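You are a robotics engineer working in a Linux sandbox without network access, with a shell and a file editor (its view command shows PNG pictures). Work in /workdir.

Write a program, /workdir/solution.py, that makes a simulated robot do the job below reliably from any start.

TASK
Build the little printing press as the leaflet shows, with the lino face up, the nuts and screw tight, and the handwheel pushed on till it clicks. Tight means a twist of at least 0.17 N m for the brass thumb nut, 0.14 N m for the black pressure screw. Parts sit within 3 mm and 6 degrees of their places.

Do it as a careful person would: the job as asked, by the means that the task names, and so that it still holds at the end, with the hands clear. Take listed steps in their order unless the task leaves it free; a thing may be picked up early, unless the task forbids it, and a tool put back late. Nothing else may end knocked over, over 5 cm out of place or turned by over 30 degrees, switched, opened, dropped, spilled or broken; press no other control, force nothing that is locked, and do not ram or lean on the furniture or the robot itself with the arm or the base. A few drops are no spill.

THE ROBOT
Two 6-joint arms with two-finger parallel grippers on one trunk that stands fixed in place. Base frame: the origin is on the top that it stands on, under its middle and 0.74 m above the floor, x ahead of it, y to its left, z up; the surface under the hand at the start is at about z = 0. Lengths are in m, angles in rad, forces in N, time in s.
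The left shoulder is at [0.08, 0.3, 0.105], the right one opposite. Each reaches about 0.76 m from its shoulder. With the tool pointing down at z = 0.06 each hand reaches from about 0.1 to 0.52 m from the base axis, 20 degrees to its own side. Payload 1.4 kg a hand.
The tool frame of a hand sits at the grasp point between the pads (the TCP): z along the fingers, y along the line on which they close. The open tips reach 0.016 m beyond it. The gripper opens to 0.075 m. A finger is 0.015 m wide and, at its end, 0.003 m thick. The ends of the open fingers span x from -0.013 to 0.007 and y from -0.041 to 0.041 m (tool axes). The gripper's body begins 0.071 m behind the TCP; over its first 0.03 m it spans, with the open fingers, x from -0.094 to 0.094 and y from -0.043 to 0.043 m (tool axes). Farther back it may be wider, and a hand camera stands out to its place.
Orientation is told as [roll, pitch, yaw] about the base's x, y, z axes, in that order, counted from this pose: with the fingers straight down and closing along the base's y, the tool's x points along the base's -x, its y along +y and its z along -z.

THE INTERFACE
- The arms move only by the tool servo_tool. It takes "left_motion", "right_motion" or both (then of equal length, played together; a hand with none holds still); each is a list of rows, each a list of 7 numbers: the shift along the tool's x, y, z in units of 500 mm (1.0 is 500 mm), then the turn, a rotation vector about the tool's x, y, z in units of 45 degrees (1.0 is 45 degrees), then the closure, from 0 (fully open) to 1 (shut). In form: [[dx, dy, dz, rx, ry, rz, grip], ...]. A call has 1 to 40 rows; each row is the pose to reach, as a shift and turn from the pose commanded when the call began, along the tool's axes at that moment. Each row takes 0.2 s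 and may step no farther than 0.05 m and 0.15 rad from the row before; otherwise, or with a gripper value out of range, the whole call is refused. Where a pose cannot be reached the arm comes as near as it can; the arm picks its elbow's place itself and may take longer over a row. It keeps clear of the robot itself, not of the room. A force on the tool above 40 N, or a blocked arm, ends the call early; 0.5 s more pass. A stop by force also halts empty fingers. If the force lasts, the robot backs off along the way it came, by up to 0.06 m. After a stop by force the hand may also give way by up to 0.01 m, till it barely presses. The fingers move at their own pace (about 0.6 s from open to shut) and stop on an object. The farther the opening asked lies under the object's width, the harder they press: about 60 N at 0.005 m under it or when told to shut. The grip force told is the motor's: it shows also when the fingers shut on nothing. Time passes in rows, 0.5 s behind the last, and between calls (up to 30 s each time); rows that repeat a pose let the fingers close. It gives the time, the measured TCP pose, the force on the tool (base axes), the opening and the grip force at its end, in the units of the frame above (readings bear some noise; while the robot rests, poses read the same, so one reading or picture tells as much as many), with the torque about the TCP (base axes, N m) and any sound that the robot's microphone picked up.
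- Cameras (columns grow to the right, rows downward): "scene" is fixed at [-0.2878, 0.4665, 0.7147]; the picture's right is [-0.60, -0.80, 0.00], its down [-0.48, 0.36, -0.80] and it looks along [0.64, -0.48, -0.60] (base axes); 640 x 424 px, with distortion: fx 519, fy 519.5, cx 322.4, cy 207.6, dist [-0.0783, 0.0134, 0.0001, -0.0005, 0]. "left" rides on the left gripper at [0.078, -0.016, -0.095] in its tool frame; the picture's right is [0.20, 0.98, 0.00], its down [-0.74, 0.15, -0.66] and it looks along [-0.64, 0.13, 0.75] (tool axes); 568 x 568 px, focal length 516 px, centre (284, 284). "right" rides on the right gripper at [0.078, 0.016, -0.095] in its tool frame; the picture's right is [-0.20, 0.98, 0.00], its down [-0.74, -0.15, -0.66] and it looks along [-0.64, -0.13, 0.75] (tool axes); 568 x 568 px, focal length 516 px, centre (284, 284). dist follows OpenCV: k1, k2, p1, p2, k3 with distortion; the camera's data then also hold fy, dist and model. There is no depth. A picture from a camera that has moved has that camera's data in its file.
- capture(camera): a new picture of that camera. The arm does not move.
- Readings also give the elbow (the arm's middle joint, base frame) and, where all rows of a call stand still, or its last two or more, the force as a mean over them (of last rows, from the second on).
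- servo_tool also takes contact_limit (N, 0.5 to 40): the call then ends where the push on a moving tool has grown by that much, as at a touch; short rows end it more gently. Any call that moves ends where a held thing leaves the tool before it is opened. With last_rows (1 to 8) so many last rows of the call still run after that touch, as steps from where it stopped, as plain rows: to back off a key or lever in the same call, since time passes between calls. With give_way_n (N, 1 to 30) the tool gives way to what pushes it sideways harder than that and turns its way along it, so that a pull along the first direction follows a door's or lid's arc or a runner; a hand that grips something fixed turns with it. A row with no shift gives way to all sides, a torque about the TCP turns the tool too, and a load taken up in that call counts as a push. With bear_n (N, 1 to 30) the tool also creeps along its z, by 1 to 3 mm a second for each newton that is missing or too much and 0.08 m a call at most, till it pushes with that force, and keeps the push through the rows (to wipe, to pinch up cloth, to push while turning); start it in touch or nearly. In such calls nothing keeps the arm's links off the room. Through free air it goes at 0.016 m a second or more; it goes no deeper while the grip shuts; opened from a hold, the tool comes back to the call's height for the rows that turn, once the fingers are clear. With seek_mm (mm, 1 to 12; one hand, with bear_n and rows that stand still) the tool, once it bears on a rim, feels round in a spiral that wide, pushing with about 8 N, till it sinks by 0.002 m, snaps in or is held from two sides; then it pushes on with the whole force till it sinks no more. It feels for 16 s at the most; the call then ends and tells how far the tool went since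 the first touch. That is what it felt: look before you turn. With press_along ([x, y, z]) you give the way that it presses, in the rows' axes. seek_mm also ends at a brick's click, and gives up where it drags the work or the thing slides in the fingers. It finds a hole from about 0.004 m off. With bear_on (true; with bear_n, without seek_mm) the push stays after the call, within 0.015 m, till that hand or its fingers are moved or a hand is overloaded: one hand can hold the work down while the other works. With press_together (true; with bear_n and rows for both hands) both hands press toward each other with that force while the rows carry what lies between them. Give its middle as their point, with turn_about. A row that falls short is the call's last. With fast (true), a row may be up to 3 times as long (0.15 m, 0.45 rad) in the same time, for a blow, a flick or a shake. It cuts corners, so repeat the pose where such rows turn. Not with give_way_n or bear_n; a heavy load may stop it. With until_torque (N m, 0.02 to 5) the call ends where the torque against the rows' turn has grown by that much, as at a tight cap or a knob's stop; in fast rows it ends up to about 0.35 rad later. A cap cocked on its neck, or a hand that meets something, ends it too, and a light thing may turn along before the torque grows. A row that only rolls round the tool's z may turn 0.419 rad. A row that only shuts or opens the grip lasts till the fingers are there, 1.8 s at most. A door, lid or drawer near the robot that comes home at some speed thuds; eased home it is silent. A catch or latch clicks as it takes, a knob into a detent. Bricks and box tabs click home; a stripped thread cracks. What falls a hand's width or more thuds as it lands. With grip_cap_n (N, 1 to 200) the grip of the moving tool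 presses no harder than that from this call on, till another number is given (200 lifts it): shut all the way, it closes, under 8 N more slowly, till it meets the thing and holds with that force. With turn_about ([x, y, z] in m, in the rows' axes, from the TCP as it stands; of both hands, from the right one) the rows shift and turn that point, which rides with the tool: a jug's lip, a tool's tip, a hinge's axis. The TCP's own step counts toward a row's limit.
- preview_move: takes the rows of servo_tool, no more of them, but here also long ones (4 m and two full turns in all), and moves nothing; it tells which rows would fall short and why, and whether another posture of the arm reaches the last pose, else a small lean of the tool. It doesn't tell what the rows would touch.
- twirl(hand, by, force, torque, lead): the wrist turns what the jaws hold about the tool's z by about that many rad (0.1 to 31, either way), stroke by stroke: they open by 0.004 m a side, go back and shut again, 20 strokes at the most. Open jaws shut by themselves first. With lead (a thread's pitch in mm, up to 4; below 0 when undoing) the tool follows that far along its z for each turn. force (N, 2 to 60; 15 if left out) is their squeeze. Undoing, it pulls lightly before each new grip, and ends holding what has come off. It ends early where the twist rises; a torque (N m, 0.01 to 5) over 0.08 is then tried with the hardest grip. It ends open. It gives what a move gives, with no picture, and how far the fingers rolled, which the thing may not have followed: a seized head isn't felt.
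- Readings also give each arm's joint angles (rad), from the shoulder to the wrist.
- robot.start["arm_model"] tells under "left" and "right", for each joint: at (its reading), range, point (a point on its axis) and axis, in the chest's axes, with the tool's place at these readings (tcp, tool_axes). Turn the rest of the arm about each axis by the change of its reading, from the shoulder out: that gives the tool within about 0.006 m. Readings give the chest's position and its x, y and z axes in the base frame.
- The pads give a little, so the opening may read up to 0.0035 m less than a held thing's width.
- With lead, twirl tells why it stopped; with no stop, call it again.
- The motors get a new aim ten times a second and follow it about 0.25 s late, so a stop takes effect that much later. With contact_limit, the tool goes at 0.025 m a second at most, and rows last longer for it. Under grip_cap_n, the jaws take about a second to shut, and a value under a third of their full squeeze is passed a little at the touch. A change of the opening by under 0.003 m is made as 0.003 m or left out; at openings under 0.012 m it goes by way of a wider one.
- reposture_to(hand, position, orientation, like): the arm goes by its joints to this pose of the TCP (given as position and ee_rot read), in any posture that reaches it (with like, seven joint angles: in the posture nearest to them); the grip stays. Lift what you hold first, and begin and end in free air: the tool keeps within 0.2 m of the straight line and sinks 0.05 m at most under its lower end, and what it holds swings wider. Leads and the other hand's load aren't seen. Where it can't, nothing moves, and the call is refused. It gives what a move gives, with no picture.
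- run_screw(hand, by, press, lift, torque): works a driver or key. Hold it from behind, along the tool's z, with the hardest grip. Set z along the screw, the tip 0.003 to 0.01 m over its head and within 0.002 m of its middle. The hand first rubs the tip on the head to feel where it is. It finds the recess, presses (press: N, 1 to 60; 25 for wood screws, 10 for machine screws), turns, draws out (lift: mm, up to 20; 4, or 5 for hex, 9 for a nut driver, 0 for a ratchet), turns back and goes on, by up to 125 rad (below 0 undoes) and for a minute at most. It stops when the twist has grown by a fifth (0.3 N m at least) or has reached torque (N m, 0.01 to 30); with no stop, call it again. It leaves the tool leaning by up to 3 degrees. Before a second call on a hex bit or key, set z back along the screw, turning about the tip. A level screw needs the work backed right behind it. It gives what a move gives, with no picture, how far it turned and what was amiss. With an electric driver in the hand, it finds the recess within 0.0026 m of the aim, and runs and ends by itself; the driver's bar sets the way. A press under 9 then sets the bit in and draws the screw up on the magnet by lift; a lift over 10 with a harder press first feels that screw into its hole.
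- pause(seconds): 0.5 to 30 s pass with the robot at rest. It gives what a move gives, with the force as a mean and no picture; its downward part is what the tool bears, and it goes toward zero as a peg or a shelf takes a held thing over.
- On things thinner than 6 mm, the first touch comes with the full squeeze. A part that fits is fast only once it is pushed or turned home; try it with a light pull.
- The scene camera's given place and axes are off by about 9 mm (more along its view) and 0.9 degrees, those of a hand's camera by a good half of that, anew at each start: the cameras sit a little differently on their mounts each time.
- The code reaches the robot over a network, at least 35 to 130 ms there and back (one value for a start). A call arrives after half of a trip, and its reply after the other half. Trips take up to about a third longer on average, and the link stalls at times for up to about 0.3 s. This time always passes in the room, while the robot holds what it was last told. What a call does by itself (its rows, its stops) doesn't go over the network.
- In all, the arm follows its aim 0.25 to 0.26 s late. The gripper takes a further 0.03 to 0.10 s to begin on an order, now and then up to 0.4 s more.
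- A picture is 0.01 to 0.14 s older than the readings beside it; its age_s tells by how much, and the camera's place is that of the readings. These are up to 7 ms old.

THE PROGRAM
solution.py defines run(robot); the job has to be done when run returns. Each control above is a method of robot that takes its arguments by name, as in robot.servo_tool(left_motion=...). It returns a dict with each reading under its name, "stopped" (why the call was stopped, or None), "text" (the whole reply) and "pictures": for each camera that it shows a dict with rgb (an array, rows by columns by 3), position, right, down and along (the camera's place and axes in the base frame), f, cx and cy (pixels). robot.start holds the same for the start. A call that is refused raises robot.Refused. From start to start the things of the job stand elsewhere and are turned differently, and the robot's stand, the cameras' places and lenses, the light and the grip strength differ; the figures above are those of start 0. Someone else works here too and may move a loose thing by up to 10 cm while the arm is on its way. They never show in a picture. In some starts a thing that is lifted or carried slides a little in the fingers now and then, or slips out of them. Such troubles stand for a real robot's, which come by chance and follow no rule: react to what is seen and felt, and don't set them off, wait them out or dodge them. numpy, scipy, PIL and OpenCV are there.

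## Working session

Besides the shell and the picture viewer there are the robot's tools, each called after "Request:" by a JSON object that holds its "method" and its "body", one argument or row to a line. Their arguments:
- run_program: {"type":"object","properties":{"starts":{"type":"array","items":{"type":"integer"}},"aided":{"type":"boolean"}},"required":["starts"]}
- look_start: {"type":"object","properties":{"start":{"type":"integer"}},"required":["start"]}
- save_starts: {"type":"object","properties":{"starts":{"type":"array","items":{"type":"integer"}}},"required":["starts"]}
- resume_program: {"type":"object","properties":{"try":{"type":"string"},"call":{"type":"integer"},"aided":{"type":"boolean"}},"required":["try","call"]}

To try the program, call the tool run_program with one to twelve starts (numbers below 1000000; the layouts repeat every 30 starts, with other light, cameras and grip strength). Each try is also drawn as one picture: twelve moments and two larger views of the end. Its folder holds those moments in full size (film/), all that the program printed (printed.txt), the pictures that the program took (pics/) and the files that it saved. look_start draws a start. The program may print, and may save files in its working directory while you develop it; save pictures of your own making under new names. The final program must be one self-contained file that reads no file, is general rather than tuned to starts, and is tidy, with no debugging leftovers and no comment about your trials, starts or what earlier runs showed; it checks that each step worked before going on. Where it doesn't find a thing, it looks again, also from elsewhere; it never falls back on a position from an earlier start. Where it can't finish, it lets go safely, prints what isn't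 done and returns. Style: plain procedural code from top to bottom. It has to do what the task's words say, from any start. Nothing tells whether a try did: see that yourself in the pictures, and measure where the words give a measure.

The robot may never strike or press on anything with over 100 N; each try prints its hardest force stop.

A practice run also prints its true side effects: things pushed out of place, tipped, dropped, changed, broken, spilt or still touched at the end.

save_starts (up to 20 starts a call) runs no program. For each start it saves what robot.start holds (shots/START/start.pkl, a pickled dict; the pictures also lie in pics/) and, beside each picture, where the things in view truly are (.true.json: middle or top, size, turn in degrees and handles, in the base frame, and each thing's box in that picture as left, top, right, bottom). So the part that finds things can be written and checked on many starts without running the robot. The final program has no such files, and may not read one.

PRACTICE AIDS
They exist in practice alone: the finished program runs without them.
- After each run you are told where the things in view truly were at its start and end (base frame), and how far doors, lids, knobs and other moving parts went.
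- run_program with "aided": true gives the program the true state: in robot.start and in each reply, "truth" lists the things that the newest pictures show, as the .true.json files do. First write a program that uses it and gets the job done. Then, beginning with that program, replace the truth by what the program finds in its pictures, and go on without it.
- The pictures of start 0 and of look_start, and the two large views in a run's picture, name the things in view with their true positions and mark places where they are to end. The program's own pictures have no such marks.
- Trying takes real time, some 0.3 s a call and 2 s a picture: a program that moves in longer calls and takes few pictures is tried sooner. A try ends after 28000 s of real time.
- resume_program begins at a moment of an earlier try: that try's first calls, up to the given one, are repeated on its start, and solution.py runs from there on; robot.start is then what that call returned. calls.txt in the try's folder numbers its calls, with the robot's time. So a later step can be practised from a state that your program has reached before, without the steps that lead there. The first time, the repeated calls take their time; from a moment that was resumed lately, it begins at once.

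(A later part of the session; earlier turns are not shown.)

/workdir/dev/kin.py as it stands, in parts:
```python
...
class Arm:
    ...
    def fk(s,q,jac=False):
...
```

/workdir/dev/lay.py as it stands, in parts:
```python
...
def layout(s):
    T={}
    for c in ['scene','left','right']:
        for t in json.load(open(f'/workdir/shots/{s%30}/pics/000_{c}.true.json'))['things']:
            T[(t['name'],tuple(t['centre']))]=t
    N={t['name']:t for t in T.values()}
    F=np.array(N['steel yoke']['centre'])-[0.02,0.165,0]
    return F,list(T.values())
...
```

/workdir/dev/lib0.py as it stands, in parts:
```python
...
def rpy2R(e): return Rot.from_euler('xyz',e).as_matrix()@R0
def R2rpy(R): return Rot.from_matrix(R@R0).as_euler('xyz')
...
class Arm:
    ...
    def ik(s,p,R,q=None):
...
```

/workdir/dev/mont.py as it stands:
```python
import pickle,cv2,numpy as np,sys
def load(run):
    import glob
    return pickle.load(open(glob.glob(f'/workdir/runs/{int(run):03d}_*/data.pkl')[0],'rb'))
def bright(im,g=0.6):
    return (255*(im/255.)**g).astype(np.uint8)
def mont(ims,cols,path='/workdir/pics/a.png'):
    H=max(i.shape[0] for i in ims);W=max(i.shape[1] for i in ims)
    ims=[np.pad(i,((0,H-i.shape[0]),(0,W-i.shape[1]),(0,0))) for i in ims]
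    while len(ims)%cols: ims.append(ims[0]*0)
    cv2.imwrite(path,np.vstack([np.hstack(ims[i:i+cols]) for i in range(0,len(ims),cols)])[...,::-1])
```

View /workdir/pics/a.png

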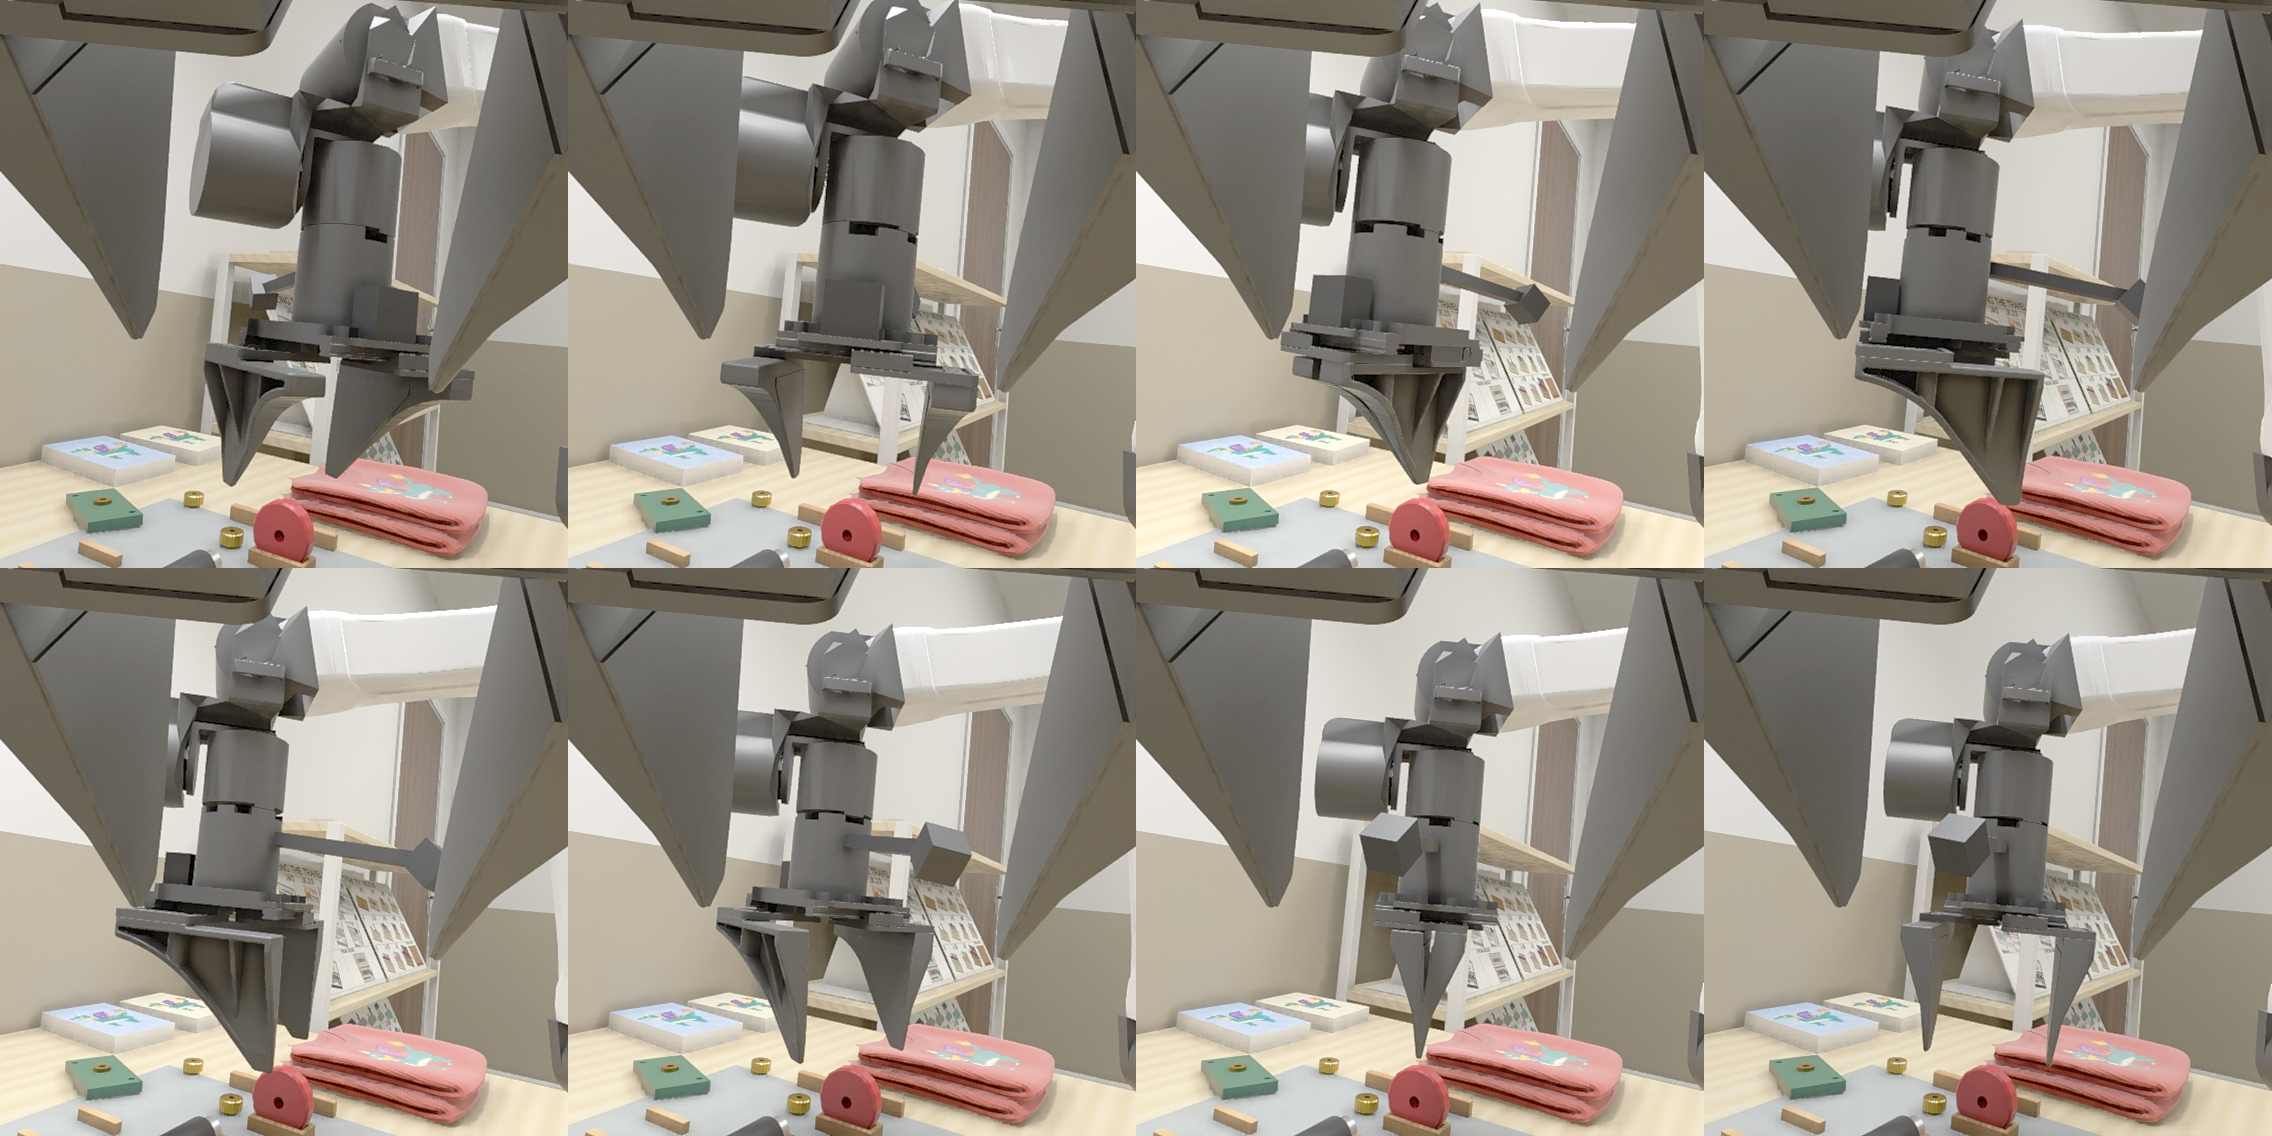

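```bash
cd /workdir/dev; cat > h1.py <<'E'
from models0 import *
from mont import *
from kin import load as kl
np.set_printoptions(linewidth=200,suppress=True,precision=3)
A=kl(25);a=A['right']
p,R,Jm,P,Ax=a.fk(np.array([0,0,np.pi/2,np.pi/2,np.pi/2,0]),True);print(p,R);print(P);print(Ax)
print(((P-p)@R*1000).round(1))
st=pickle.load(open('../shots/25/start.pkl','rb'));print(st['arm_model']['right']); print({k:v for k,v in st.items() if k not in('arm_model','pictures')})
gp,_=pickle.load(open('gp2.pkl','rb'));print({k:round(float(v),1) for k,v in gp.items()})
import json
for s in range(0,30,3):
    from lay import layout
    F,Th=layout(s);print(s,F,[(t['name'][:12],(np.array(t['centre'])-F*[1,1,0]).round(3).tolist(),t['size'],t['yaw']) for t in Th if 'leaf' in t['name'] or 'instr' in t['name']])
print(sorted(set(t['name'] for s in range(30) for t in layout(s)[1])))
E
python h1.py
```

```text
[ 0.281 -0.3    0.189] [[-1. -0.  0.]
 [-0.  1. -0.]
 [-0. -0. -1.]]
[[ 0.06  -0.3    0.064]
 [ 0.08  -0.3    0.105]
 [ 0.08  -0.3    0.369]
 [ 0.325 -0.3    0.429]
 [ 0.365 -0.3    0.355]
 [ 0.325 -0.3    0.32 ]]
[[ 0.  0.  1.]
 [-0.  1.  0.]
 [-0.  1.  0.]
 [-0.  1.  0.]
 [-1. -0. -0.]
 [ 0. -0. -1.]]
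[[ 221.     0.1  124.6]
 [ 201.     0.1   83.7]
 [ 201.     0.1 -180.3]
 [ -44.1    0.  -240.3]
 [ -83.5    0.  -166.3]
 [ -44.     0.  -131. ]]
{'at': [0.00803, 0.44611, 0.0, 1.28264, 1.42558, 1.56539, 0.00942], 'range': [[-2.58309, 3.01942], [-1.53589, 2.05949], [0.0, 0.0], [0.03491, 3.05433], [-1.53589, 1.53589], [0.03491, 3.10669], [-2.05949, 2.05949]], 'point': [[0.06, -0.3, -0.0409], [0.08, -0.2998, 0.0], [0.08, -0.2998, 0.0], [0.1939, -0.2989, 0.2382], [0.4453, -0.2969, 0.2589], [0.4838, -0.2966, 0.1844], [0.4439, -0.2967, 0.1496]], 'axis': [[0.0, 0.0, 1.0], [-0.0081, 1.0, 0.0], [0.0, 0.0, 0.0], [-0.0081, 1.0, 0.0], [-0.0081, 1.0, 0.0], [-0.9999, -0.0081, 0.0127], [-0.0127, 0.0052, -0.9999]], 'slides': [False, False, False, False, False, False, False], 'tcp': [0.3982, -0.296, 0.0192], 'tool_axes': [[-0.9999, 0.0013, 0.0127], [0.0014, 1.0, 0.0052], [-0.0127, 0.0052, -0.9999]]}
{'stopped': None, 'text': 'time: 0.0\nleft_position: [0.3974, 0.2958, 0.1213]\nleft_ee_rot: [-0.007, 0.003, 0.0]\nleft_wrist_force: [-0.8, -0.3, 0.4]\nleft_wrist_torque: [0.01, 0.01, 0.0]\nleft_gripper_width: 0.075\nleft_grasp_force: 0.1\nleft_joint angles: [0.009, 0.433, 0.0, 1.312, 1.4, 1.564, 0.009]\nleft_elbow: [0.1909, 0.299, 0.3448]\nright_position: [0.3983, -0.296, 0.1244]\nright_ee_rot: [0.005, 0.012, -0.002]\nright_wrist_force: [-0.4, -0.4, -0.1]\nright_wrist_torque: [-0.01, -0.02, -0.03]\nright_gripper_width: 0.075\nright_grasp_force: 0.1\nright_joint angles: [0.009, 0.447, 0.0, 1.283, 1.426, 1.566, 0.009]\nright_elbow: [0.194, -0.2989, 0.3431]\nchest position: [0.0001, 0.0, 0.1051]\nchest axes: [[1.0, 0.0, 0.0], [0.0, 1.0, 0.0], [0.0, 0.0, 1.0]]', 'time': 0.0, 'left_position': [0.3974, 0.2958, 0.1213], 'left_ee_rot': [-0.007, 0.003, 0.0], 'left_wrist_force': [-0.8, -0.3, 0.4], 'left_wrist_torque':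 [0.01, 0.01, 0.0], 'left_gripper_width': 0.075, 'left_grasp_force': 0.1, 'left_joint angles': [0.009, 0.433, 0.0, 1.312, 1.4, 1.564, 0.009], 'left_elbow': [0.1909, 0.299, 0.3448], 'right_position': [0.3983, -0.296, 0.1244], 'right_ee_rot': [0.005, 0.012, -0.002], 'right_wrist_force': [-0.4, -0.4, -0.1], 'right_wrist_torque': [-0.01, -0.02, -0.03], 'right_gripper_width': 0.075, 'right_grasp_force': 0.1, 'right_joint angles': [0.009, 0.447, 0.0, 1.283, 1.426, 1.566, 0.009], 'right_elbow': [0.194, -0.2989, 0.3431], 'chest position': [0.0001, 0.0, 0.1051], 'chest axes': [[1.0, 0.0, 0.0], [0.0, 1.0, 0.0], [0.0, 0.0, 1.0]]}
{'a0': -4.5, 'b0': 6.4, 't0': 2.7, 'z1': 6.0, 'a1': -13.5, 'b1': 6.8, 'z2': -12.6, 't2': 6.6, 'a3': -42.0, 'b3': 8.8, 't3': 13.5, 'z3': -32.0, 'a4': -60.8, 'b4': 13.0, 't4': 17.0, 'z4': -52.0, 'c3': 0.9, 'c4': 0.5}
0 [ 0.38  -0.13   0.021] []
3 [ 0.38  -0.08   0.021] []
6 [ 0.33  -0.08   0.021] []
9 [0.33  0.02  0.021] [('press leafle', [0.251, 0.06, 0.133], [0.42, 0.193, 0.265], -90.0)]
12 [ 0.38  -0.03   0.021] []
15 [ 0.38  -0.13   0.021] []
18 [0.38  0.02  0.021] []
21 [ 0.38  -0.08   0.021] []
24 [ 0.38  -0.03   0.021] []
27 [ 0.38  -0.13   0.021] []
['black pressure block', 'black pressure screw', 'black rubber roller', 'blue postcard pack', 'blue relief ink can', 'brass thumb nut', 'bronze fork bearing', 'folded red t-shirt', 'green bridge plate', 'lino block', 'press bed', 'press frame', 'press leaflet', 'press parts board', 'red handwheel', 'steel roller', 'steel yoke']
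```

```bash
cd /workdir/dev; python -c "
from mont import *
d=load(12)['shots']
def cr(i,x,y,w,g=0.7): 
    im=bright(d[i]['pic']['rgb'],g)[::-1,::-1]; return cv2.resize(im[max(0,y-w):y+w,x-w:x+w],(480,480),interpolation=cv2.INTER_CUBIC)
mont([cr(1,260,455,80),cr(2,280,450,85),cr(4,265,450,80),cr(6,282,455,60,0.45),cr(9,270,450,60,0.45),cr(8,278,445,60,0.45),cr(12,275,440,65,0.6),cr(13,280,440,75,0.6),cr(22,290,430,110)],3)
"
```

```text
(no output)
```

View /workdir/pics/a.png

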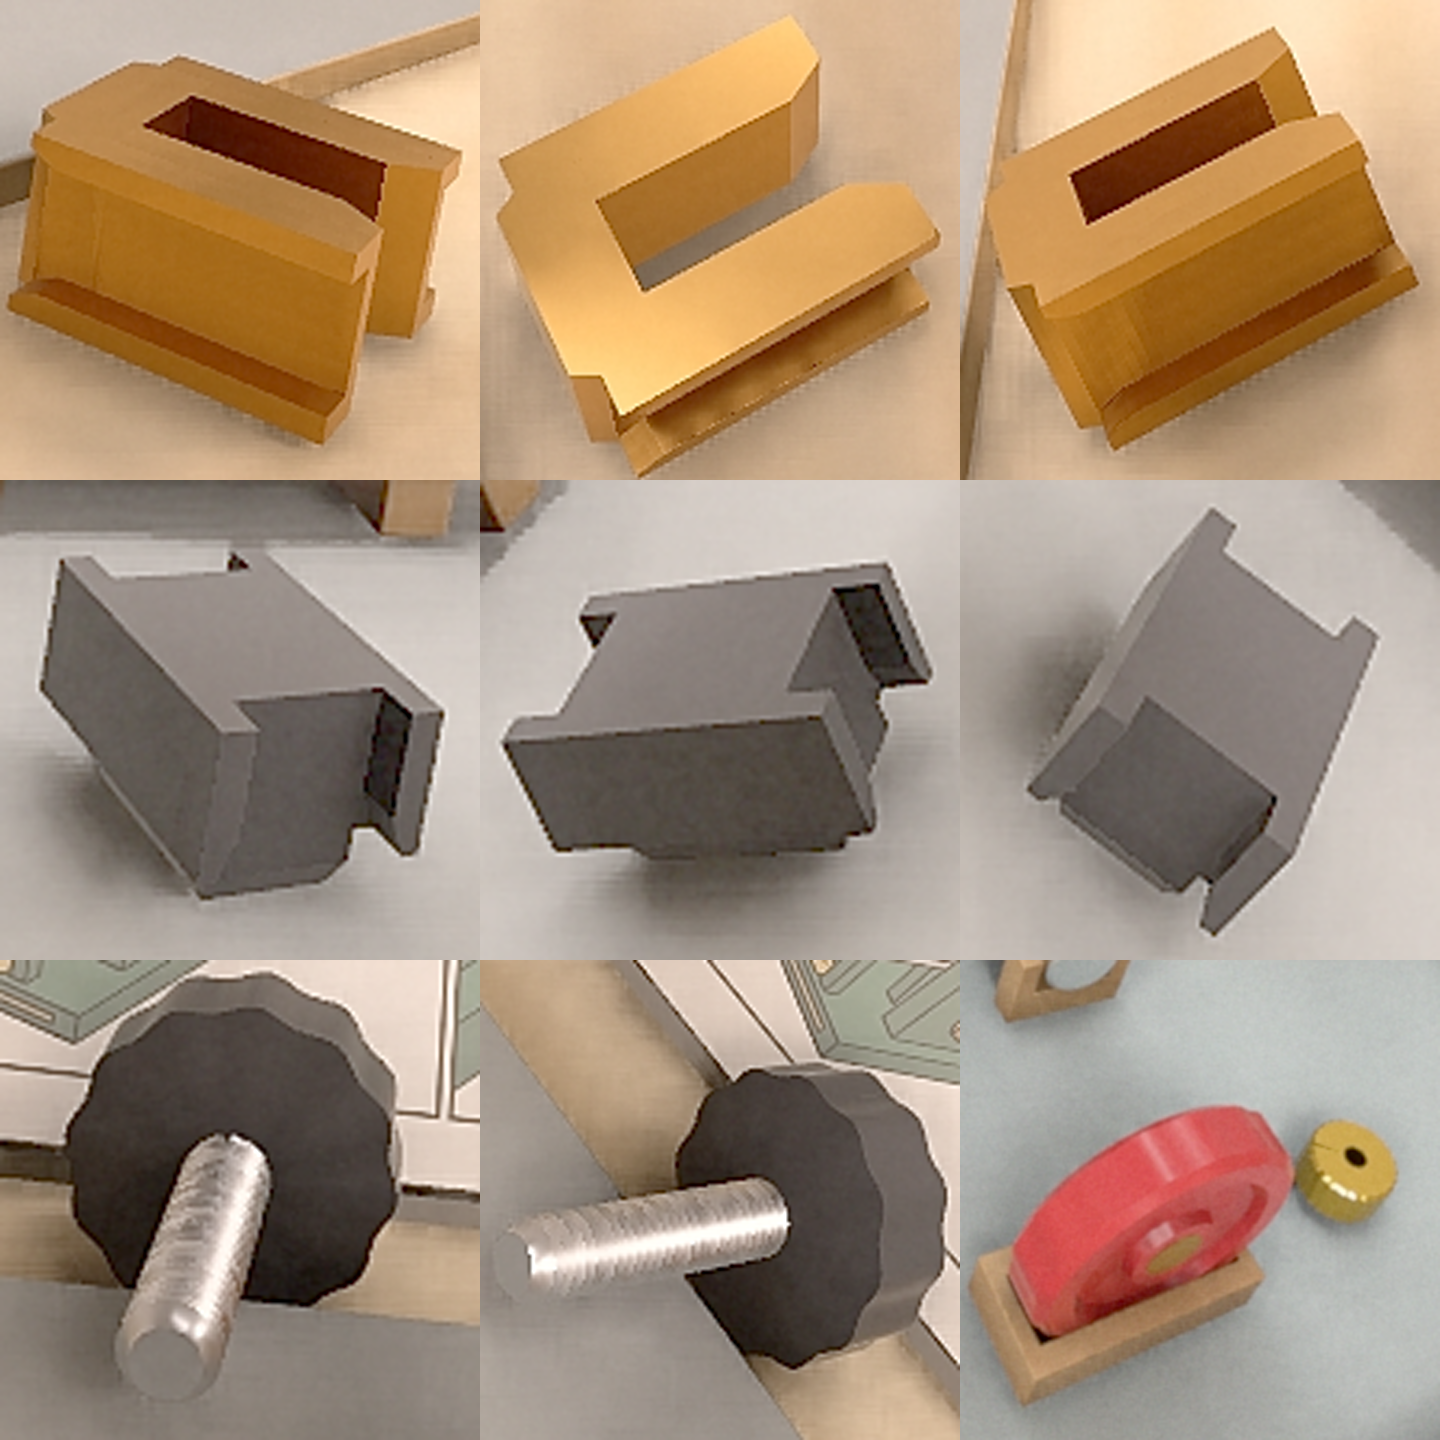

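```bash
cd /workdir/dev; cat > k2.py <<'E'
from lib0 import *
from kin import load as kl
import glob
np.set_printoptions(linewidth=200,suppress=True,precision=3)
for n in (0,1,8,13,25):
  for h in('left','right'):
    a=kl(n)[h];p,R,Jm,P,Ax=a.fk(np.array([0,0,np.pi/2,np.pi/2,np.pi/2,0]),True);print(n,h[0],(p*1000).round(2),(R2rpy(R)*1000).round(2),(P[:4,[0,2]]*1000).round(2).ravel(),(P[4,2]*1000).round(2))
for run in sorted(glob.glob('../runs/009*'))+glob.glob('../runs/01[02]*'):
    d=pickle.load(open(run+'/data.pkl','rb'));A=kl(int(run.split('start')[1]))
    E=[];Tq=[];Dq=[];Pic=[]
    for l in d['log']:
        h=l['h'];r=l['r'];a=A[h]
        if r['stopped'] or 'reach' in r['text']: continue
        q=np.array(r[h+'_joint angles'])[J];qp,_=a.ik(np.array(r[h+'_position']),rpy2R(r[h+'_ee_rot']),q);qc,_=a.ik(*l['cmd'],q)
        Jm=a.fk(q,True)[2];tau=Jm.T@np.r_[r[h+'_wrist_force'],r[h+'_wrist_torque']]
        E.append(q-qp);Tq.append(tau);Dq.append(qc-q)
    E,Tq,Dq=map(np.array,(E,Tq,Dq));k=(Tq*Dq).sum(0)/(Dq*Dq).sum(0)
    print(run[8:],len(E),'q-qpose sd',E.std(0)*1000,'k',k,'res',(Tq-k*Dq).std(0),'|dq|',np.median(np.abs(Dq),0)*1000,'|tau|',np.median(np.abs(Tq),0))
print(np.c_[Dq*1000,Tq][:20])
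print(d['log'][3]['r']['text'])
E
python k2.py
```

```text
0 l [280.87 300.01 188.75] [-0.08 -0.1  -0.01] [ 59.9   64.1   79.9  105.    79.91 369.04 324.87 429.05] 355.09
0 r [ 280.93 -299.97  188.76] [ 0.   -0.22 -0.01] [ 59.9   64.1   79.9  105.    79.88 369.03 324.84 429.07] 355.07
1 l [281.12 299.95 188.79] [-0.08 -0.09 -0.05] [ 60.1   64.1   80.1  105.    80.11 369.08 325.06 429.03] 355.1
1 r [ 281.1  -299.97  188.79] [-0.06 -0.14  0.01] [ 60.1   64.1   80.1  105.    80.1  369.08 325.07 429.02] 355.12
8 l [281.04 300.03 188.84] [0.08 0.13 0.06] [ 60.1   64.2   80.1  105.1   80.06 369.14 325.06 429.12] 355.04
8 r [ 281.04 -299.98  188.81] [ 0.01  0.01 -0.04] [ 60.1   64.2   80.1  105.1   80.09 369.09 325.07 429.19] 355.19
13 l [280.89 300.16 188.96] [ 0.06 -0.09  0.1 ] [ 59.9   64.3   79.9  105.2   79.91 369.24 324.89 429.26] 355.3
13 r [ 280.9  -299.87  188.95] [-0.05 -0.18  0.02] [ 59.9   64.3   79.9  105.2   79.84 369.19 324.83 429.24] 355.27
25 l [281.07 300.03 188.8 ] [ 0.02  0.05 -0.01] [ 60.1   64.2   80.1  105.1   80.1  369.09 325.12 429.06] 355.1
25 r [ 281.07 -300.04  188.84] [-0.09 -0.08  0.07] [ 60.1   64.2   80.1  105.1   80.08 369.13 325.11 429.12] 355.12
009_start1 32 q-qpose sd [0.955 0.96  1.048 0.868 1.336 1.365] k [-18.663  24.124 -73.715  24.208  13.536  -6.943] res [0.345 0.356 0.728 0.668 0.16  0.137] |dq| [ 6.16   5.63  11.236  7.968  9.027  5.92 ] |tau| [0.299 0.266 0.939 0.473 0.173 0.084]
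009_start13 32 q-qpose sd [1.157 1.013 1.116 0.993 1.358 1.326] k [ -19.837   60.568 -106.299   57.723    2.114   -4.166] res [0.328 0.409 0.861 0.846 0.19  0.163] |dq| [ 4.14   8.303 10.3    7.771  6.918  6.846] |tau| [0.316 0.539 1.338 0.755 0.144 0.126]
009_start25 32 q-qpose sd [0.881 0.798 1.081 1.016 0.942 1.034] k [-32.109  42.299 -97.72   71.623   5.131  -3.422] res [0.292 0.389 0.816 0.62  0.162 0.149] |dq| [4.652 6.873 8.836 6.318 7.308 6.233] |tau| [0.205 0.414 1.26  0.709 0.129 0.09 ]
009_start8 32 q-qpose sd [0.781 0.834 1.296 1.215 0.959 1.226] k [ -56.123   51.922 -118.738   31.781    8.782   -6.094] res [0.236 0.399 0.745 0.997 0.18  0.185] |dq| [3.593 8.324 9.775 8.18  6.385 6.469] |tau| [0.241 0.41  1.237 0.742 0.169 0.099]
012_start19 26 q-qpose sd [1.262 0.816 1.163 0.97  0.906 1.491] k [-35.577  36.053 -96.009  28.304   8.072  -6.332] res [0.278 0.283 0.585 0.651 0.192 0.126] |dq| [3.101 8.266 9.292 9.731 4.26  7.759] |tau| [0.27  0.366 1.159 0.709 0.145 0.092]
010_start3 37 q-qpose sd [0.771 0.706 1.007 1.018 1.054 1.078] k [ -20.427   30.003 -109.699   68.355    5.592    0.828] res [0.264 0.331 0.662 0.671 0.132 0.115] |dq| [ 4.212 11.186 11.105  6.278  3.652  6.263] |tau| [0.207 0.388 1.255 0.838 0.075 0.071]
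[[ -5.714 -12.941   8.837  -6.271  -3.234  -3.185   0.034  -0.29   -1.201  -0.865   0.012  -0.04 ]
 [ -5.714 -12.941   8.837  -6.271  -5.234  -3.185  -0.238  -0.142  -1.237  -0.987   0.111   0.01 ]
 [ -5.714 -12.941   8.837  -6.271  -5.234  -3.185   0.194   0.01   -0.999  -0.937  -0.136   0.041]
 [ -5.714 -12.941   6.837  -4.271  -5.234  -3.185   0.087  -0.093  -1.021  -0.836  -0.037   0.025]
 [ -6.714 -12.941   6.837  -6.271  -5.234  -3.185  -0.088  -0.173  -0.992  -0.765   0.099  -0.047]
 [ -5.714 -12.941   6.837  -6.271  -5.234  -3.185  -0.063   0.064  -0.188  -0.217  -0.003   0.013]
 [ 13.248 -13.714   7.642  11.431   0.87   -0.516  -0.22   -0.253  -1.061  -0.707   0.178  -0.026]
 [ -4.212 -11.095  11.768 -10.101  -2.163   9.636   0.264  -0.291  -1.054  -0.662  -0.143   0.038]
 [ -4.212 -11.095  11.768 -10.101  -2.163   9.636   0.094  -0.493  -1.589  -0.982  -0.181   0.174]
 [ -4.212 -10.095  11.768 -10.101  -2.163   9.636  -0.232  -0.283  -1.213  -0.825   0.033   0.127]
 [ -4.212  -8.095  11.768  -9.101  -2.163   0.636   0.173  -0.291  -1.043  -0.63   -0.25    0.131]
 [ -4.212  -6.095   5.768  -5.101  -2.163   0.636   0.453  -0.31   -1.059  -0.644  -0.34    0.109]
 [ -4.212  -6.095   5.768  -5.101  -2.163   0.636  -0.075  -0.282  -1.063  -0.668  -0.081   0.147]
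 [  3.405  -9.632 -11.53    6.585  -2.031  -8.403  -0.256   0.665   0.744  -0.14    0.176  -0.02 ]
 [-12.486  -8.251   1.544   2.769 -10.147 -12.318  -0.442  -0.466  -1.623  -0.879   0.253  -0.088]
 [  4.187  12.002   4.576  -6.26    4.596  -8.766  -0.149  -0.297  -0.377  -0.051   0.083   0.036]
 [ -7.362   5.527 -11.105   7.147  -7.181   5.829   0.127   0.143   0.445   0.273  -0.075   0.018]
 [ -4.024   9.817 -14.973   5.854  -5.015   7.337   0.549   0.439   1.382   0.916  -0.245   0.034]
 [ -0.828  -6.665   5.629  -4.007  -3.72   14.162   0.207  -0.26   -1.296  -0.956  -0.092   0.084]
 [ -6.018  -7.3     6.856  -6.278  -5.548   7.634   0.018  -0.235  -1.324  -0.946  -0.055   0.156]]
time: 7.9
left_position: [0.251, 0.5194, 0.0982]
left_ee_rot: [0.005, 0.011, 0.857]
left_wrist_force: [2.7, 2.6, 0.4]
left_mean force: [2.85, 2.93, 1.0]
left_wrist_torque: [-0.02, 0.04, 0.01]
left_gripper_width: 0.0231
left_grasp_force: 0.0
left_joint angles: [-0.853, 0.255, 0.0, 1.646, 1.251, 1.576, 0.003]
left_elbow: [0.117, 0.365, 0.3609]
right_position: [0.3982, -0.2947, 0.1242]
right_ee_rot: [0.007, 0.012, -0.002]
right_wrist_force: [-0.3, -0.8, 0.0]
right_mean force: [0.09, 0.0, -0.08]
right_wrist_torque: [0.02, 0.0, -0.03]
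right_gripper_width: 0.075
right_grasp_force: 0.0
right_joint angles: [0.01, 0.445, 0.0, 1.283, 1.424, 1.564, 0.012]
right_elbow: [0.1939, -0.2991, 0.343]
left joints allow a turn about the tool's z of: [2.094, -2.094]
chest position: [0.0001, -0.0, 0.1051]
chest axes: [[1.0, 0.0, 0.0], [0.0, 1.0, 0.0], [0.0, 0.0, 1.0]]
```

```bash
mkdir -p /workdir/src; cd /workdir/src; cat > a_geometry.py <<'E'
"""Builds the little printing press with both arms.

The hand cameras find the parts by matching their shapes. Pictures of the press frame
calibrate the arms. Each part is taken with a grasp that also suits its place, lined up
by sight, set in and checked. Poses are 4 x 4 matrices in metres; shapes are given in mm.
"""
import functools
import itertools
from types import SimpleNamespace as Record

import cv2
import numpy as np
from scipy.spatial import ConvexHull

X, Y, Z = np.eye(3)
MM = 0.001
PI = np.pi


class Trouble(Exception):
    """A step did not work out."""


# ---------------------------------------------------------------- poses

def rigid(turn=(0, 0, 0), shift=(0, 0, 0)):
    pose = np.eye(4)
    pose[:3, :3] = cv2.Rodrigues(np.array(turn, float))[0]
    pose[:3, 3] = shift
    return pose


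def moved(shift):
    return rigid(shift=shift)


def from_axes(x, y, z, origin):
    pose = np.eye(4)
    left, _, right = np.linalg.svd(np.array([x, y, z], float).T)
    pose[:3, :3], pose[:3, 3] = left @ right, origin
    return pose


def invert(pose):
    back = np.eye(4)
    back[:3, :3] = pose[:3, :3].T
    back[:3, 3] = -pose[:3, :3].T @ pose[:3, 3]
    return back


def apply(pose, points):
    return points @ pose[:3, :3].T + pose[:3, 3]


def twist(pose):
    """The shift and the rotation vector of a pose."""
    return np.concatenate([pose[:3, 3], cv2.Rodrigues(pose[:3, :3])[0].ravel()])


def untwist(step):
    return rigid(step[3:], step[:3])


def adjoint(pose):
    """Carries a small twist from a pose's own axes to those that the pose is given in."""
    carry = np.zeros((6, 6))
    carry[:3, :3] = carry[3:, 3:] = pose[:3, :3]
    carry[:3, 3:] = np.cross(pose[:3, 3], pose[:3, :3].T).T
    return carry


def turned_about(point, turn):
    return moved(point) @ rigid(turn) @ moved(-np.asarray(point))


def between(start, end, share):
    return start @ untwist(share * twist(invert(start) @ end))


def length(vectors):
    return np.sqrt(np.sum(np.square(vectors), axis=-1))


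def unit(vectors):
    return vectors / (length(vectors)[..., None] + 1e-12)


def angle_between(a, b):
    return np.arccos(np.clip(np.sum(unit(a) * unit(b), axis=-1), -1, 1))


# ---------------------------------------------------------------- shapes made of convex solids

def box(xs, ys, zs):
    return np.array(list(itertools.product(xs, ys, zs)), float)


def stack(*layers):
    """A solid through rectangles, each given as (xs, ys, z)."""
    return np.vstack([box(xs, ys, [z]) for xs, ys, z in layers])


def lathe(profile, axis=Z, origin=(0, 0, 0), sides=32):
    """A round solid from (radius, height) pairs."""
    turns = np.arange(sides)[:, None] * 2 * PI / sides
    circle = np.cos(turns) * np.roll(axis, 1) + np.sin(turns) * np.roll(axis, 2)
    return np.vstack([radius * circle + height * axis + origin for radius, height in profile])


def both(size):
    return -size, size


def mirrored(solids, *axes):
    for axis in axes:
        solids = solids + [solid * (1 - 2 * axis) for solid in solids]
    return solids


def depth(shape, points):
    """How far points lie outside the shape (below zero: inside)."""
    heights = points @ shape.planes[:, :3].T + shape.planes[:, 3]
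    return np.maximum.reduceat(heights, shape.first, axis=1).min(1)


def edge_samples(corners, hull, step):
    """Rows of point, direction and the two face normals along a solid's edges."""
    rows = []
    normals = hull.equations[:, :3]
    for face, (triangle, neighbours) in enumerate(zip(hull.simplices, hull.neighbors)):
        for k, other in enumerate(neighbours):
            if other > face and normals[face] @ normals[other] < 0.9999:
                a, b = corners[np.delete(triangle, k)]
                count = max(1, round(length(b - a) / step))
                shares = (np.arange(count)[:, None] + 0.5) / count
                rest = np.concatenate([unit(b - a), normals[face], normals[other]])
                rows.append(np.hstack([a + shares * (b - a), np.tile(rest, (count, 1))]))
    return np.vstack(rows)


def skin_samples(corners, hull, spacing):
    """Rows of point and normal, strewn evenly over a solid's faces."""
    triangles = corners[hull.simplices]
    areas = length(np.cross(triangles[:, 1] - triangles[:, 0], triangles[:, 2] - triangles[:, 0])) / 2
    chance = np.random.default_rng(0)
    faces = chance.choice(len(areas), int(areas.sum() / spacing ** 2) + 1, p=areas / areas.sum())
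    shares = chance.dirichlet([2, 2, 2], len(faces))
    return np.hstack([np.einsum("nk,nkd->nd", shares, triangles[faces]), hull.equations[faces, :3]])


def make_shape(painted, rings=(), step=2.0):
    """painted: {tint: solids}. rings: (centre, radius, normal) of circles seen on its faces."""
    tints = [tint for tint in painted for _ in painted[tint]]
    solids = [solid * MM for tint in painted for solid in painted[tint]]
    hulls = [ConvexHull(solid) for solid in solids]
    planes = [np.unique(hull.equations.round(6), axis=0) for hull in hulls]
    corners = np.vstack(solids)
    shape = Record(solids=solids, corners=corners, low=corners.min(0), high=corners.max(0),
                   planes=np.vstack(planes), first=np.cumsum([0] + [len(p) for p in planes[:-1]]),
                   outlines={})
    shape.centre = (shape.low + shape.high) / 2
    shape.radius = length(corners - shape.centre).max()

    edges = np.vstack([edge_samples(solid, hull, step * MM) for solid, hull in zip(solids, hulls)])
    at, one, two = edges[:, :3], edges[:, 6:9], edges[:, 9:12]
    left, right, over = (depth(shape, at + 0.2 * MM * unit(way)) < 0 for way in (one - two, two - one, one + two))
    sharp = np.sum(one * two, axis=1) < 0.92
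    keep = np.where(sharp, np.where(over, left ^ right, ~(left ^ right)), ~over)
    edges, sharp = edges[keep], sharp[keep]
    shape.hull_points = np.vstack([edges[:, :3], corners])
    for centre, radius, normal in rings:
        spokes = lathe([(1, 0)], np.abs(normal), sides=max(12, int(2 * PI * radius / step)))
        normals = np.tile(normal, (len(spokes), 2))
        edges = np.vstack([edges, np.hstack([(centre + radius * spokes) * MM, np.cross(normal, spokes), normals])])
        sharp = np.append(sharp, np.ones(len(spokes), bool))
    shape.edges, shape.sharp = edges, sharp

    skins = [skin_samples(solid, hull, shape.radius / 7) for solid, hull in zip(solids, hulls)]
    skin, tint = np.vstack(skins), np.repeat(tints, [len(rows) for rows in skins])
    outside = depth(shape, skin[:, :3] + 0.3 * MM * skin[:, 3:]) > 0
    shape.skin, shape.tint = skin[outside], tint[outside]
    return shape


def hidden(shape, eye, points, swell=-0.05 * MM):
    """Which points the shape, grown by swell, hides from the eye (all in the shape's axes)."""
    rays = points - eye
    reach = length(rays)[:, None]
    slope = (rays / reach) @ shape.planes[:, :3].T
    meets = (swell - shape.planes[:, :3] @ eye - shape.planes[:, 3]) / np.where(np.abs(slope) < 1e-9, 1e-9, slope)
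    enter = np.maximum.reduceat(np.where(slope < -1e-9, meets, 0), shape.first, axis=1)
    leave = np.minimum.reduceat(np.where(slope >= -1e-9, meets, 9), shape.first, axis=1)
    return ((enter < leave) & (enter < reach - 0.7 * MM)).any(1)


def gap(shape, pose, other, other_pose, far=0.02):
    """The clearance between two shapes, told up to far."""
    if length(apply(pose, shape.centre) - apply(other_pose, other.centre)) > shape.radius + other.radius + far:
        return far
    relative = invert(pose) @ other_pose
    for body, points in ((shape, apply(relative, other.hull_points)), (other, apply(invert(relative), shape.hull_points))):
        near = points[((points > body.low - far) & (points < body.high + far)).all(1)]
        if len(near):
            far = min(far, depth(body, near).min())
    return far

E
cat > ../dev/pm.py <<'E'
# parametric part models for dimension fitting
import sys; sys.path.insert(0,'/workdir/src')
from a_geometry import *
def G(p): return Record(**p)
PAR={}
PAR['bearing']=dict(xo=14,yo=9,h=36,xc=10.4,yi=6.4,zf=4,zl=7,yl=8,xb=8.5,yb=8.9,zc=3,xg=5.3,zg=9.5,xm=8.5,zm=31.5)
def bearing(p):
    g=G(p)
    return {'bronze':[stack((both(g.xb),both(g.yb),0),(both(g.xc),both(g.yo),g.zc),(both(g.xc),both(g.yo),g.zg))]
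      +mirrored([stack(((g.xg,g.xc),both(g.yo),g.zg),((g.xg,g.xc),both(g.yo),g.zm),((g.xm,g.xc),both(g.yo),g.h))],X)
      +mirrored([stack(((g.xc,g.xo),(g.yl,g.yo),g.zf),((g.xc,g.xo),(g.yi,g.yo),g.zl),((g.xc,g.xo),(g.yi,g.yo),g.h))],X,Y)},()
PAR['block']=dict(xo=14,yo=9,h=16,xc=10.4,yi=6.4,zf=4,zl=7,yl=8,xb=8.5,yb=4.5,zc=2.5)
def block(p):
    g=G(p)
    return {'black':[stack((both(g.xb),both(g.yb),0),(both(g.xc),both(g.yi),g.zc),(both(g.xc),both(g.yi),g.h))]
      +mirrored([stack((both(g.xo),(g.yl,g.yo),g.zf),(both(g.xo),(g.yi,g.yo),g.zl),(both(g.xo),(g.yi,g.yo),g.h))],Y)},()
PAR['steel']=dict(r=14,l=31,rc=12.5,lc=1.5,rs=5,a=47,b=81,bc=2,rb=3.8)
def steel(p):
    g=G(p)
    return {'steel':[lathe([(g.rc,-g.l),(g.r,-g.l+g.lc),(g.r,g.l-g.lc),(g.rc,g.l)],Y),lathe([(g.rb,-g.b),(g.rs,-g.b+g.bc),(g.rs,g.a)],Y,sides=20)]},()
PAR['rubber']=dict(r=14,l=34,rs=10,a=47)
def rubber(p):
    g=G(p)
    return {'black':[lathe([(g.r,-g.l),(g.r,g.l)],Y)],'steel':[lathe([(g.rs,-g.a),(g.rs,g.a)],Y)]},()
PAR['bed']=dict(x=75,y=29,h=10,px=28,py=23,f=6)
def bed(p):
    g=G(p)
    return {'steel':[box(both(g.x),both(g.y),(0,g.f))]+mirrored([box((g.px,g.x),both(g.y),(g.f,g.h))],X)+mirrored([box(both(g.px),(g.py,g.y),(g.f,g.h))],Y)},()
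PAR['lino']=dict(x=27,y=22,h=13,w=10.5)
def lino(p):
    g=G(p)
    return {'wood':[box(both(g.x),both(g.y),(0,g.w))],'print':[box(both(g.x),both(g.y),(g.w,g.h))]},()
PAR['yoke']=dict(x=14,y=34,h=10,tx=10.2,ty=47,tb=8.5,zb=2.5)
def yoke(p):
    g=G(p)
    return {'steel':[box(both(g.x),both(g.y),(0,g.h))]+mirrored([stack((both(g.tb),(g.y,g.ty),0),(both(g.tx),(g.y,g.ty),g.zb),(both(g.tx),(g.y,g.ty),g.h))],Y)},()
PAR['bridge']=dict(x=26,y=53,h=10,rb=8.5,hb=14,ri=4,hx=18.7,hy=41.6,rh=3.5)
def bridge(p):
    g=G(p)
    return {'green':[box(both(g.x),both(g.y),(0,g.h))],'brass':[lathe([(g.rb,g.h),(g.rb,g.hb)],sides=24)]},[((0,0,g.hb),g.ri,Z),((-g.hx,g.hy,g.h),g.rh,Z),((g.hx,-g.hy,g.h),g.rh,Z)]
PAR['nut']=dict(r=11,h=14,rt=9.8,zt=12.8,ri=3,rb=10,zb=1)
def nut(p):
    g=G(p)
    return {'brass':[lathe([(g.rb,0),(g.r,g.zb),(g.r,g.zt),(g.rt,g.h)])]},[((0,0,g.h),g.ri,Z)]
PAR['screw']=dict(r=14.6,h=48,z=36,zt=46,rt=12.5,rs=4,rc=2.7,zc=1.5)
def screw(p):
    g=G(p)
    return {'black':[lathe([(g.r,g.z),(g.r,g.zt),(g.rt,g.h)])],'steel':[lathe([(g.rc,0),(g.rs,g.zc),(g.rs,g.z)],sides=20)]},()
PAR['wheel']=dict(r=28,t=14,rc=26,c=2,ri=5.5,r1=20,r2=10,r3=5)
def wheel(p):
    g=G(p)
    return {'red':[lathe([(g.rc,0),(g.r,-g.c),(g.r,g.c-g.t),(g.rc,-g.t)],Y,sides=40)]},[((0,0,0),g.ri,Y),((0,-g.t,0),g.r1,-Y),((0,-g.t,0),g.r2,-Y),((0,-g.t,0),g.r3,-Y)]
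E
cd ../dev; python -c "
from pm import *
import pm,time
for k in PAR:
    t=time.time();s=make_shape(*getattr(pm,k)(PAR[k]));print(k,len(s.edges),len(s.skin),len(s.planes),round(time.time()-t,3))
from mont import *
d=load(7)
for i,s in enumerate(d['shots']): print(i,s['h'],s.get('thing',{}).get('name'),end='; ')
print(d['shots'][7]['truth'][:2] if d['shots'][7]['truth'] else None)
print([(t['name'],t['centre'],t['size'],t['yaw'],t['tilt']) for t in load(12)['start']['truth']])
"
```

```text
bearing 472 415 52 0.007
block 280 348 24 0.003
steel 1872 100 140 0.027
rubber 1664 160 68 0.009
bed 650 181 30 0.004
lino 220 279 12 0.002
yoke 332 146 22 0.003
bridge 468 202 32 0.004
nut 396 509 98 0.008
screw 708 217 108 0.009
wheel 725 421 122 0.01
0 left None; 1 right None; 2 right None; 3 right None; 4 right None; 5 right None; 6 left None; 7 left None; 8 left None; 9 left None; 10 left None; 11 left None; 12 right None; 13 right None; 14 left None; 15 left None; 16 left None; 17 left None; 18 right None; 19 right None; 20 left None; 21 left None; 22 right None; 23 right None; 24 right None; 25 right None; 26 right None; 27 right None; 28 left None; 29 left None; 30 right None; 31 right None; [{'name': 'bronze fork bearing', 'centre': [0.258, 0.113, 0.024], 'size': [0.018, 0.028, 0.036], 'yaw': -132.0, 'tilt': 0, 'foot_top_z': [0.006, 0.042]}, {'name': 'black pressure block', 'centre': [0.456, 0.225, 0.014], 'size': [0.018, 0.028, 0.016], 'yaw': -87.0, 'tilt': 0, 'foot_top_z': [0.006, 0.022]}]
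[('bronze fork bearing', [0.183, 0.055, 0.009], [0.018, 0.028, 0.036], 163.0, 90), ('black pressure block', [0.333, 0.15, 0.014], [0.018, 0.028, 0.016], 101.0, 0), ('bronze fork bearing', [0.231, 0.133, 0.024], [0.018, 0.028, 0.036], -84.0, 0), ('black pressure block', [0.417, -0.147, 0.014], [0.018, 0.028, 0.016], 45.0, 0), ('steel roller', [0.26, -0.237, 0.026], [0.028, 0.028, 0.128], 152.0, 90), ('press bed', [0.39, 0.27, 0.021], [0.058, 0.15, 0.01], -90.0, 0), ('lino block', [0.138, 0.231, 0.007], [0.044, 0.054, 0.013], -176.0, 0), ('black rubber roller', [0.35, -0.225, 0.026], [0.028, 0.028, 0.094], 171.0, 90), ('steel yoke', [0.4, 0.135, 0.021], [0.094, 0.028, 0.01], -90.0, 0), ('green bridge plate', [0.536, -0.311, 0.011], [0.106, 0.052, 0.014], -44.0, 4), ('brass thumb nut', [0.434, -0.409, 0.013], [0.022, 0.022, 0.014], 21.0, 0), ('brass thumb nut', [0.389, -0.339, 0.013], [0.022, 0.022, 0.014], 142.0, 0), ('black pressure screw', [0.506, 0.169, 0.015], [0.03, 0.03, 0.048], 162.0, 90), ('red handwheel', [0.326, -0.342, 0.034], [0.056, 0.056, 0.014], -180.0, 90), ('press frame', [0.38, -0.03, 0.079], [0.112, 0.17, 0.146], -90.0, 0), ('press parts board', [0.36, -0.03, 0.015], [0.76, 0.3, 0.03], -90.0, 0)]
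```

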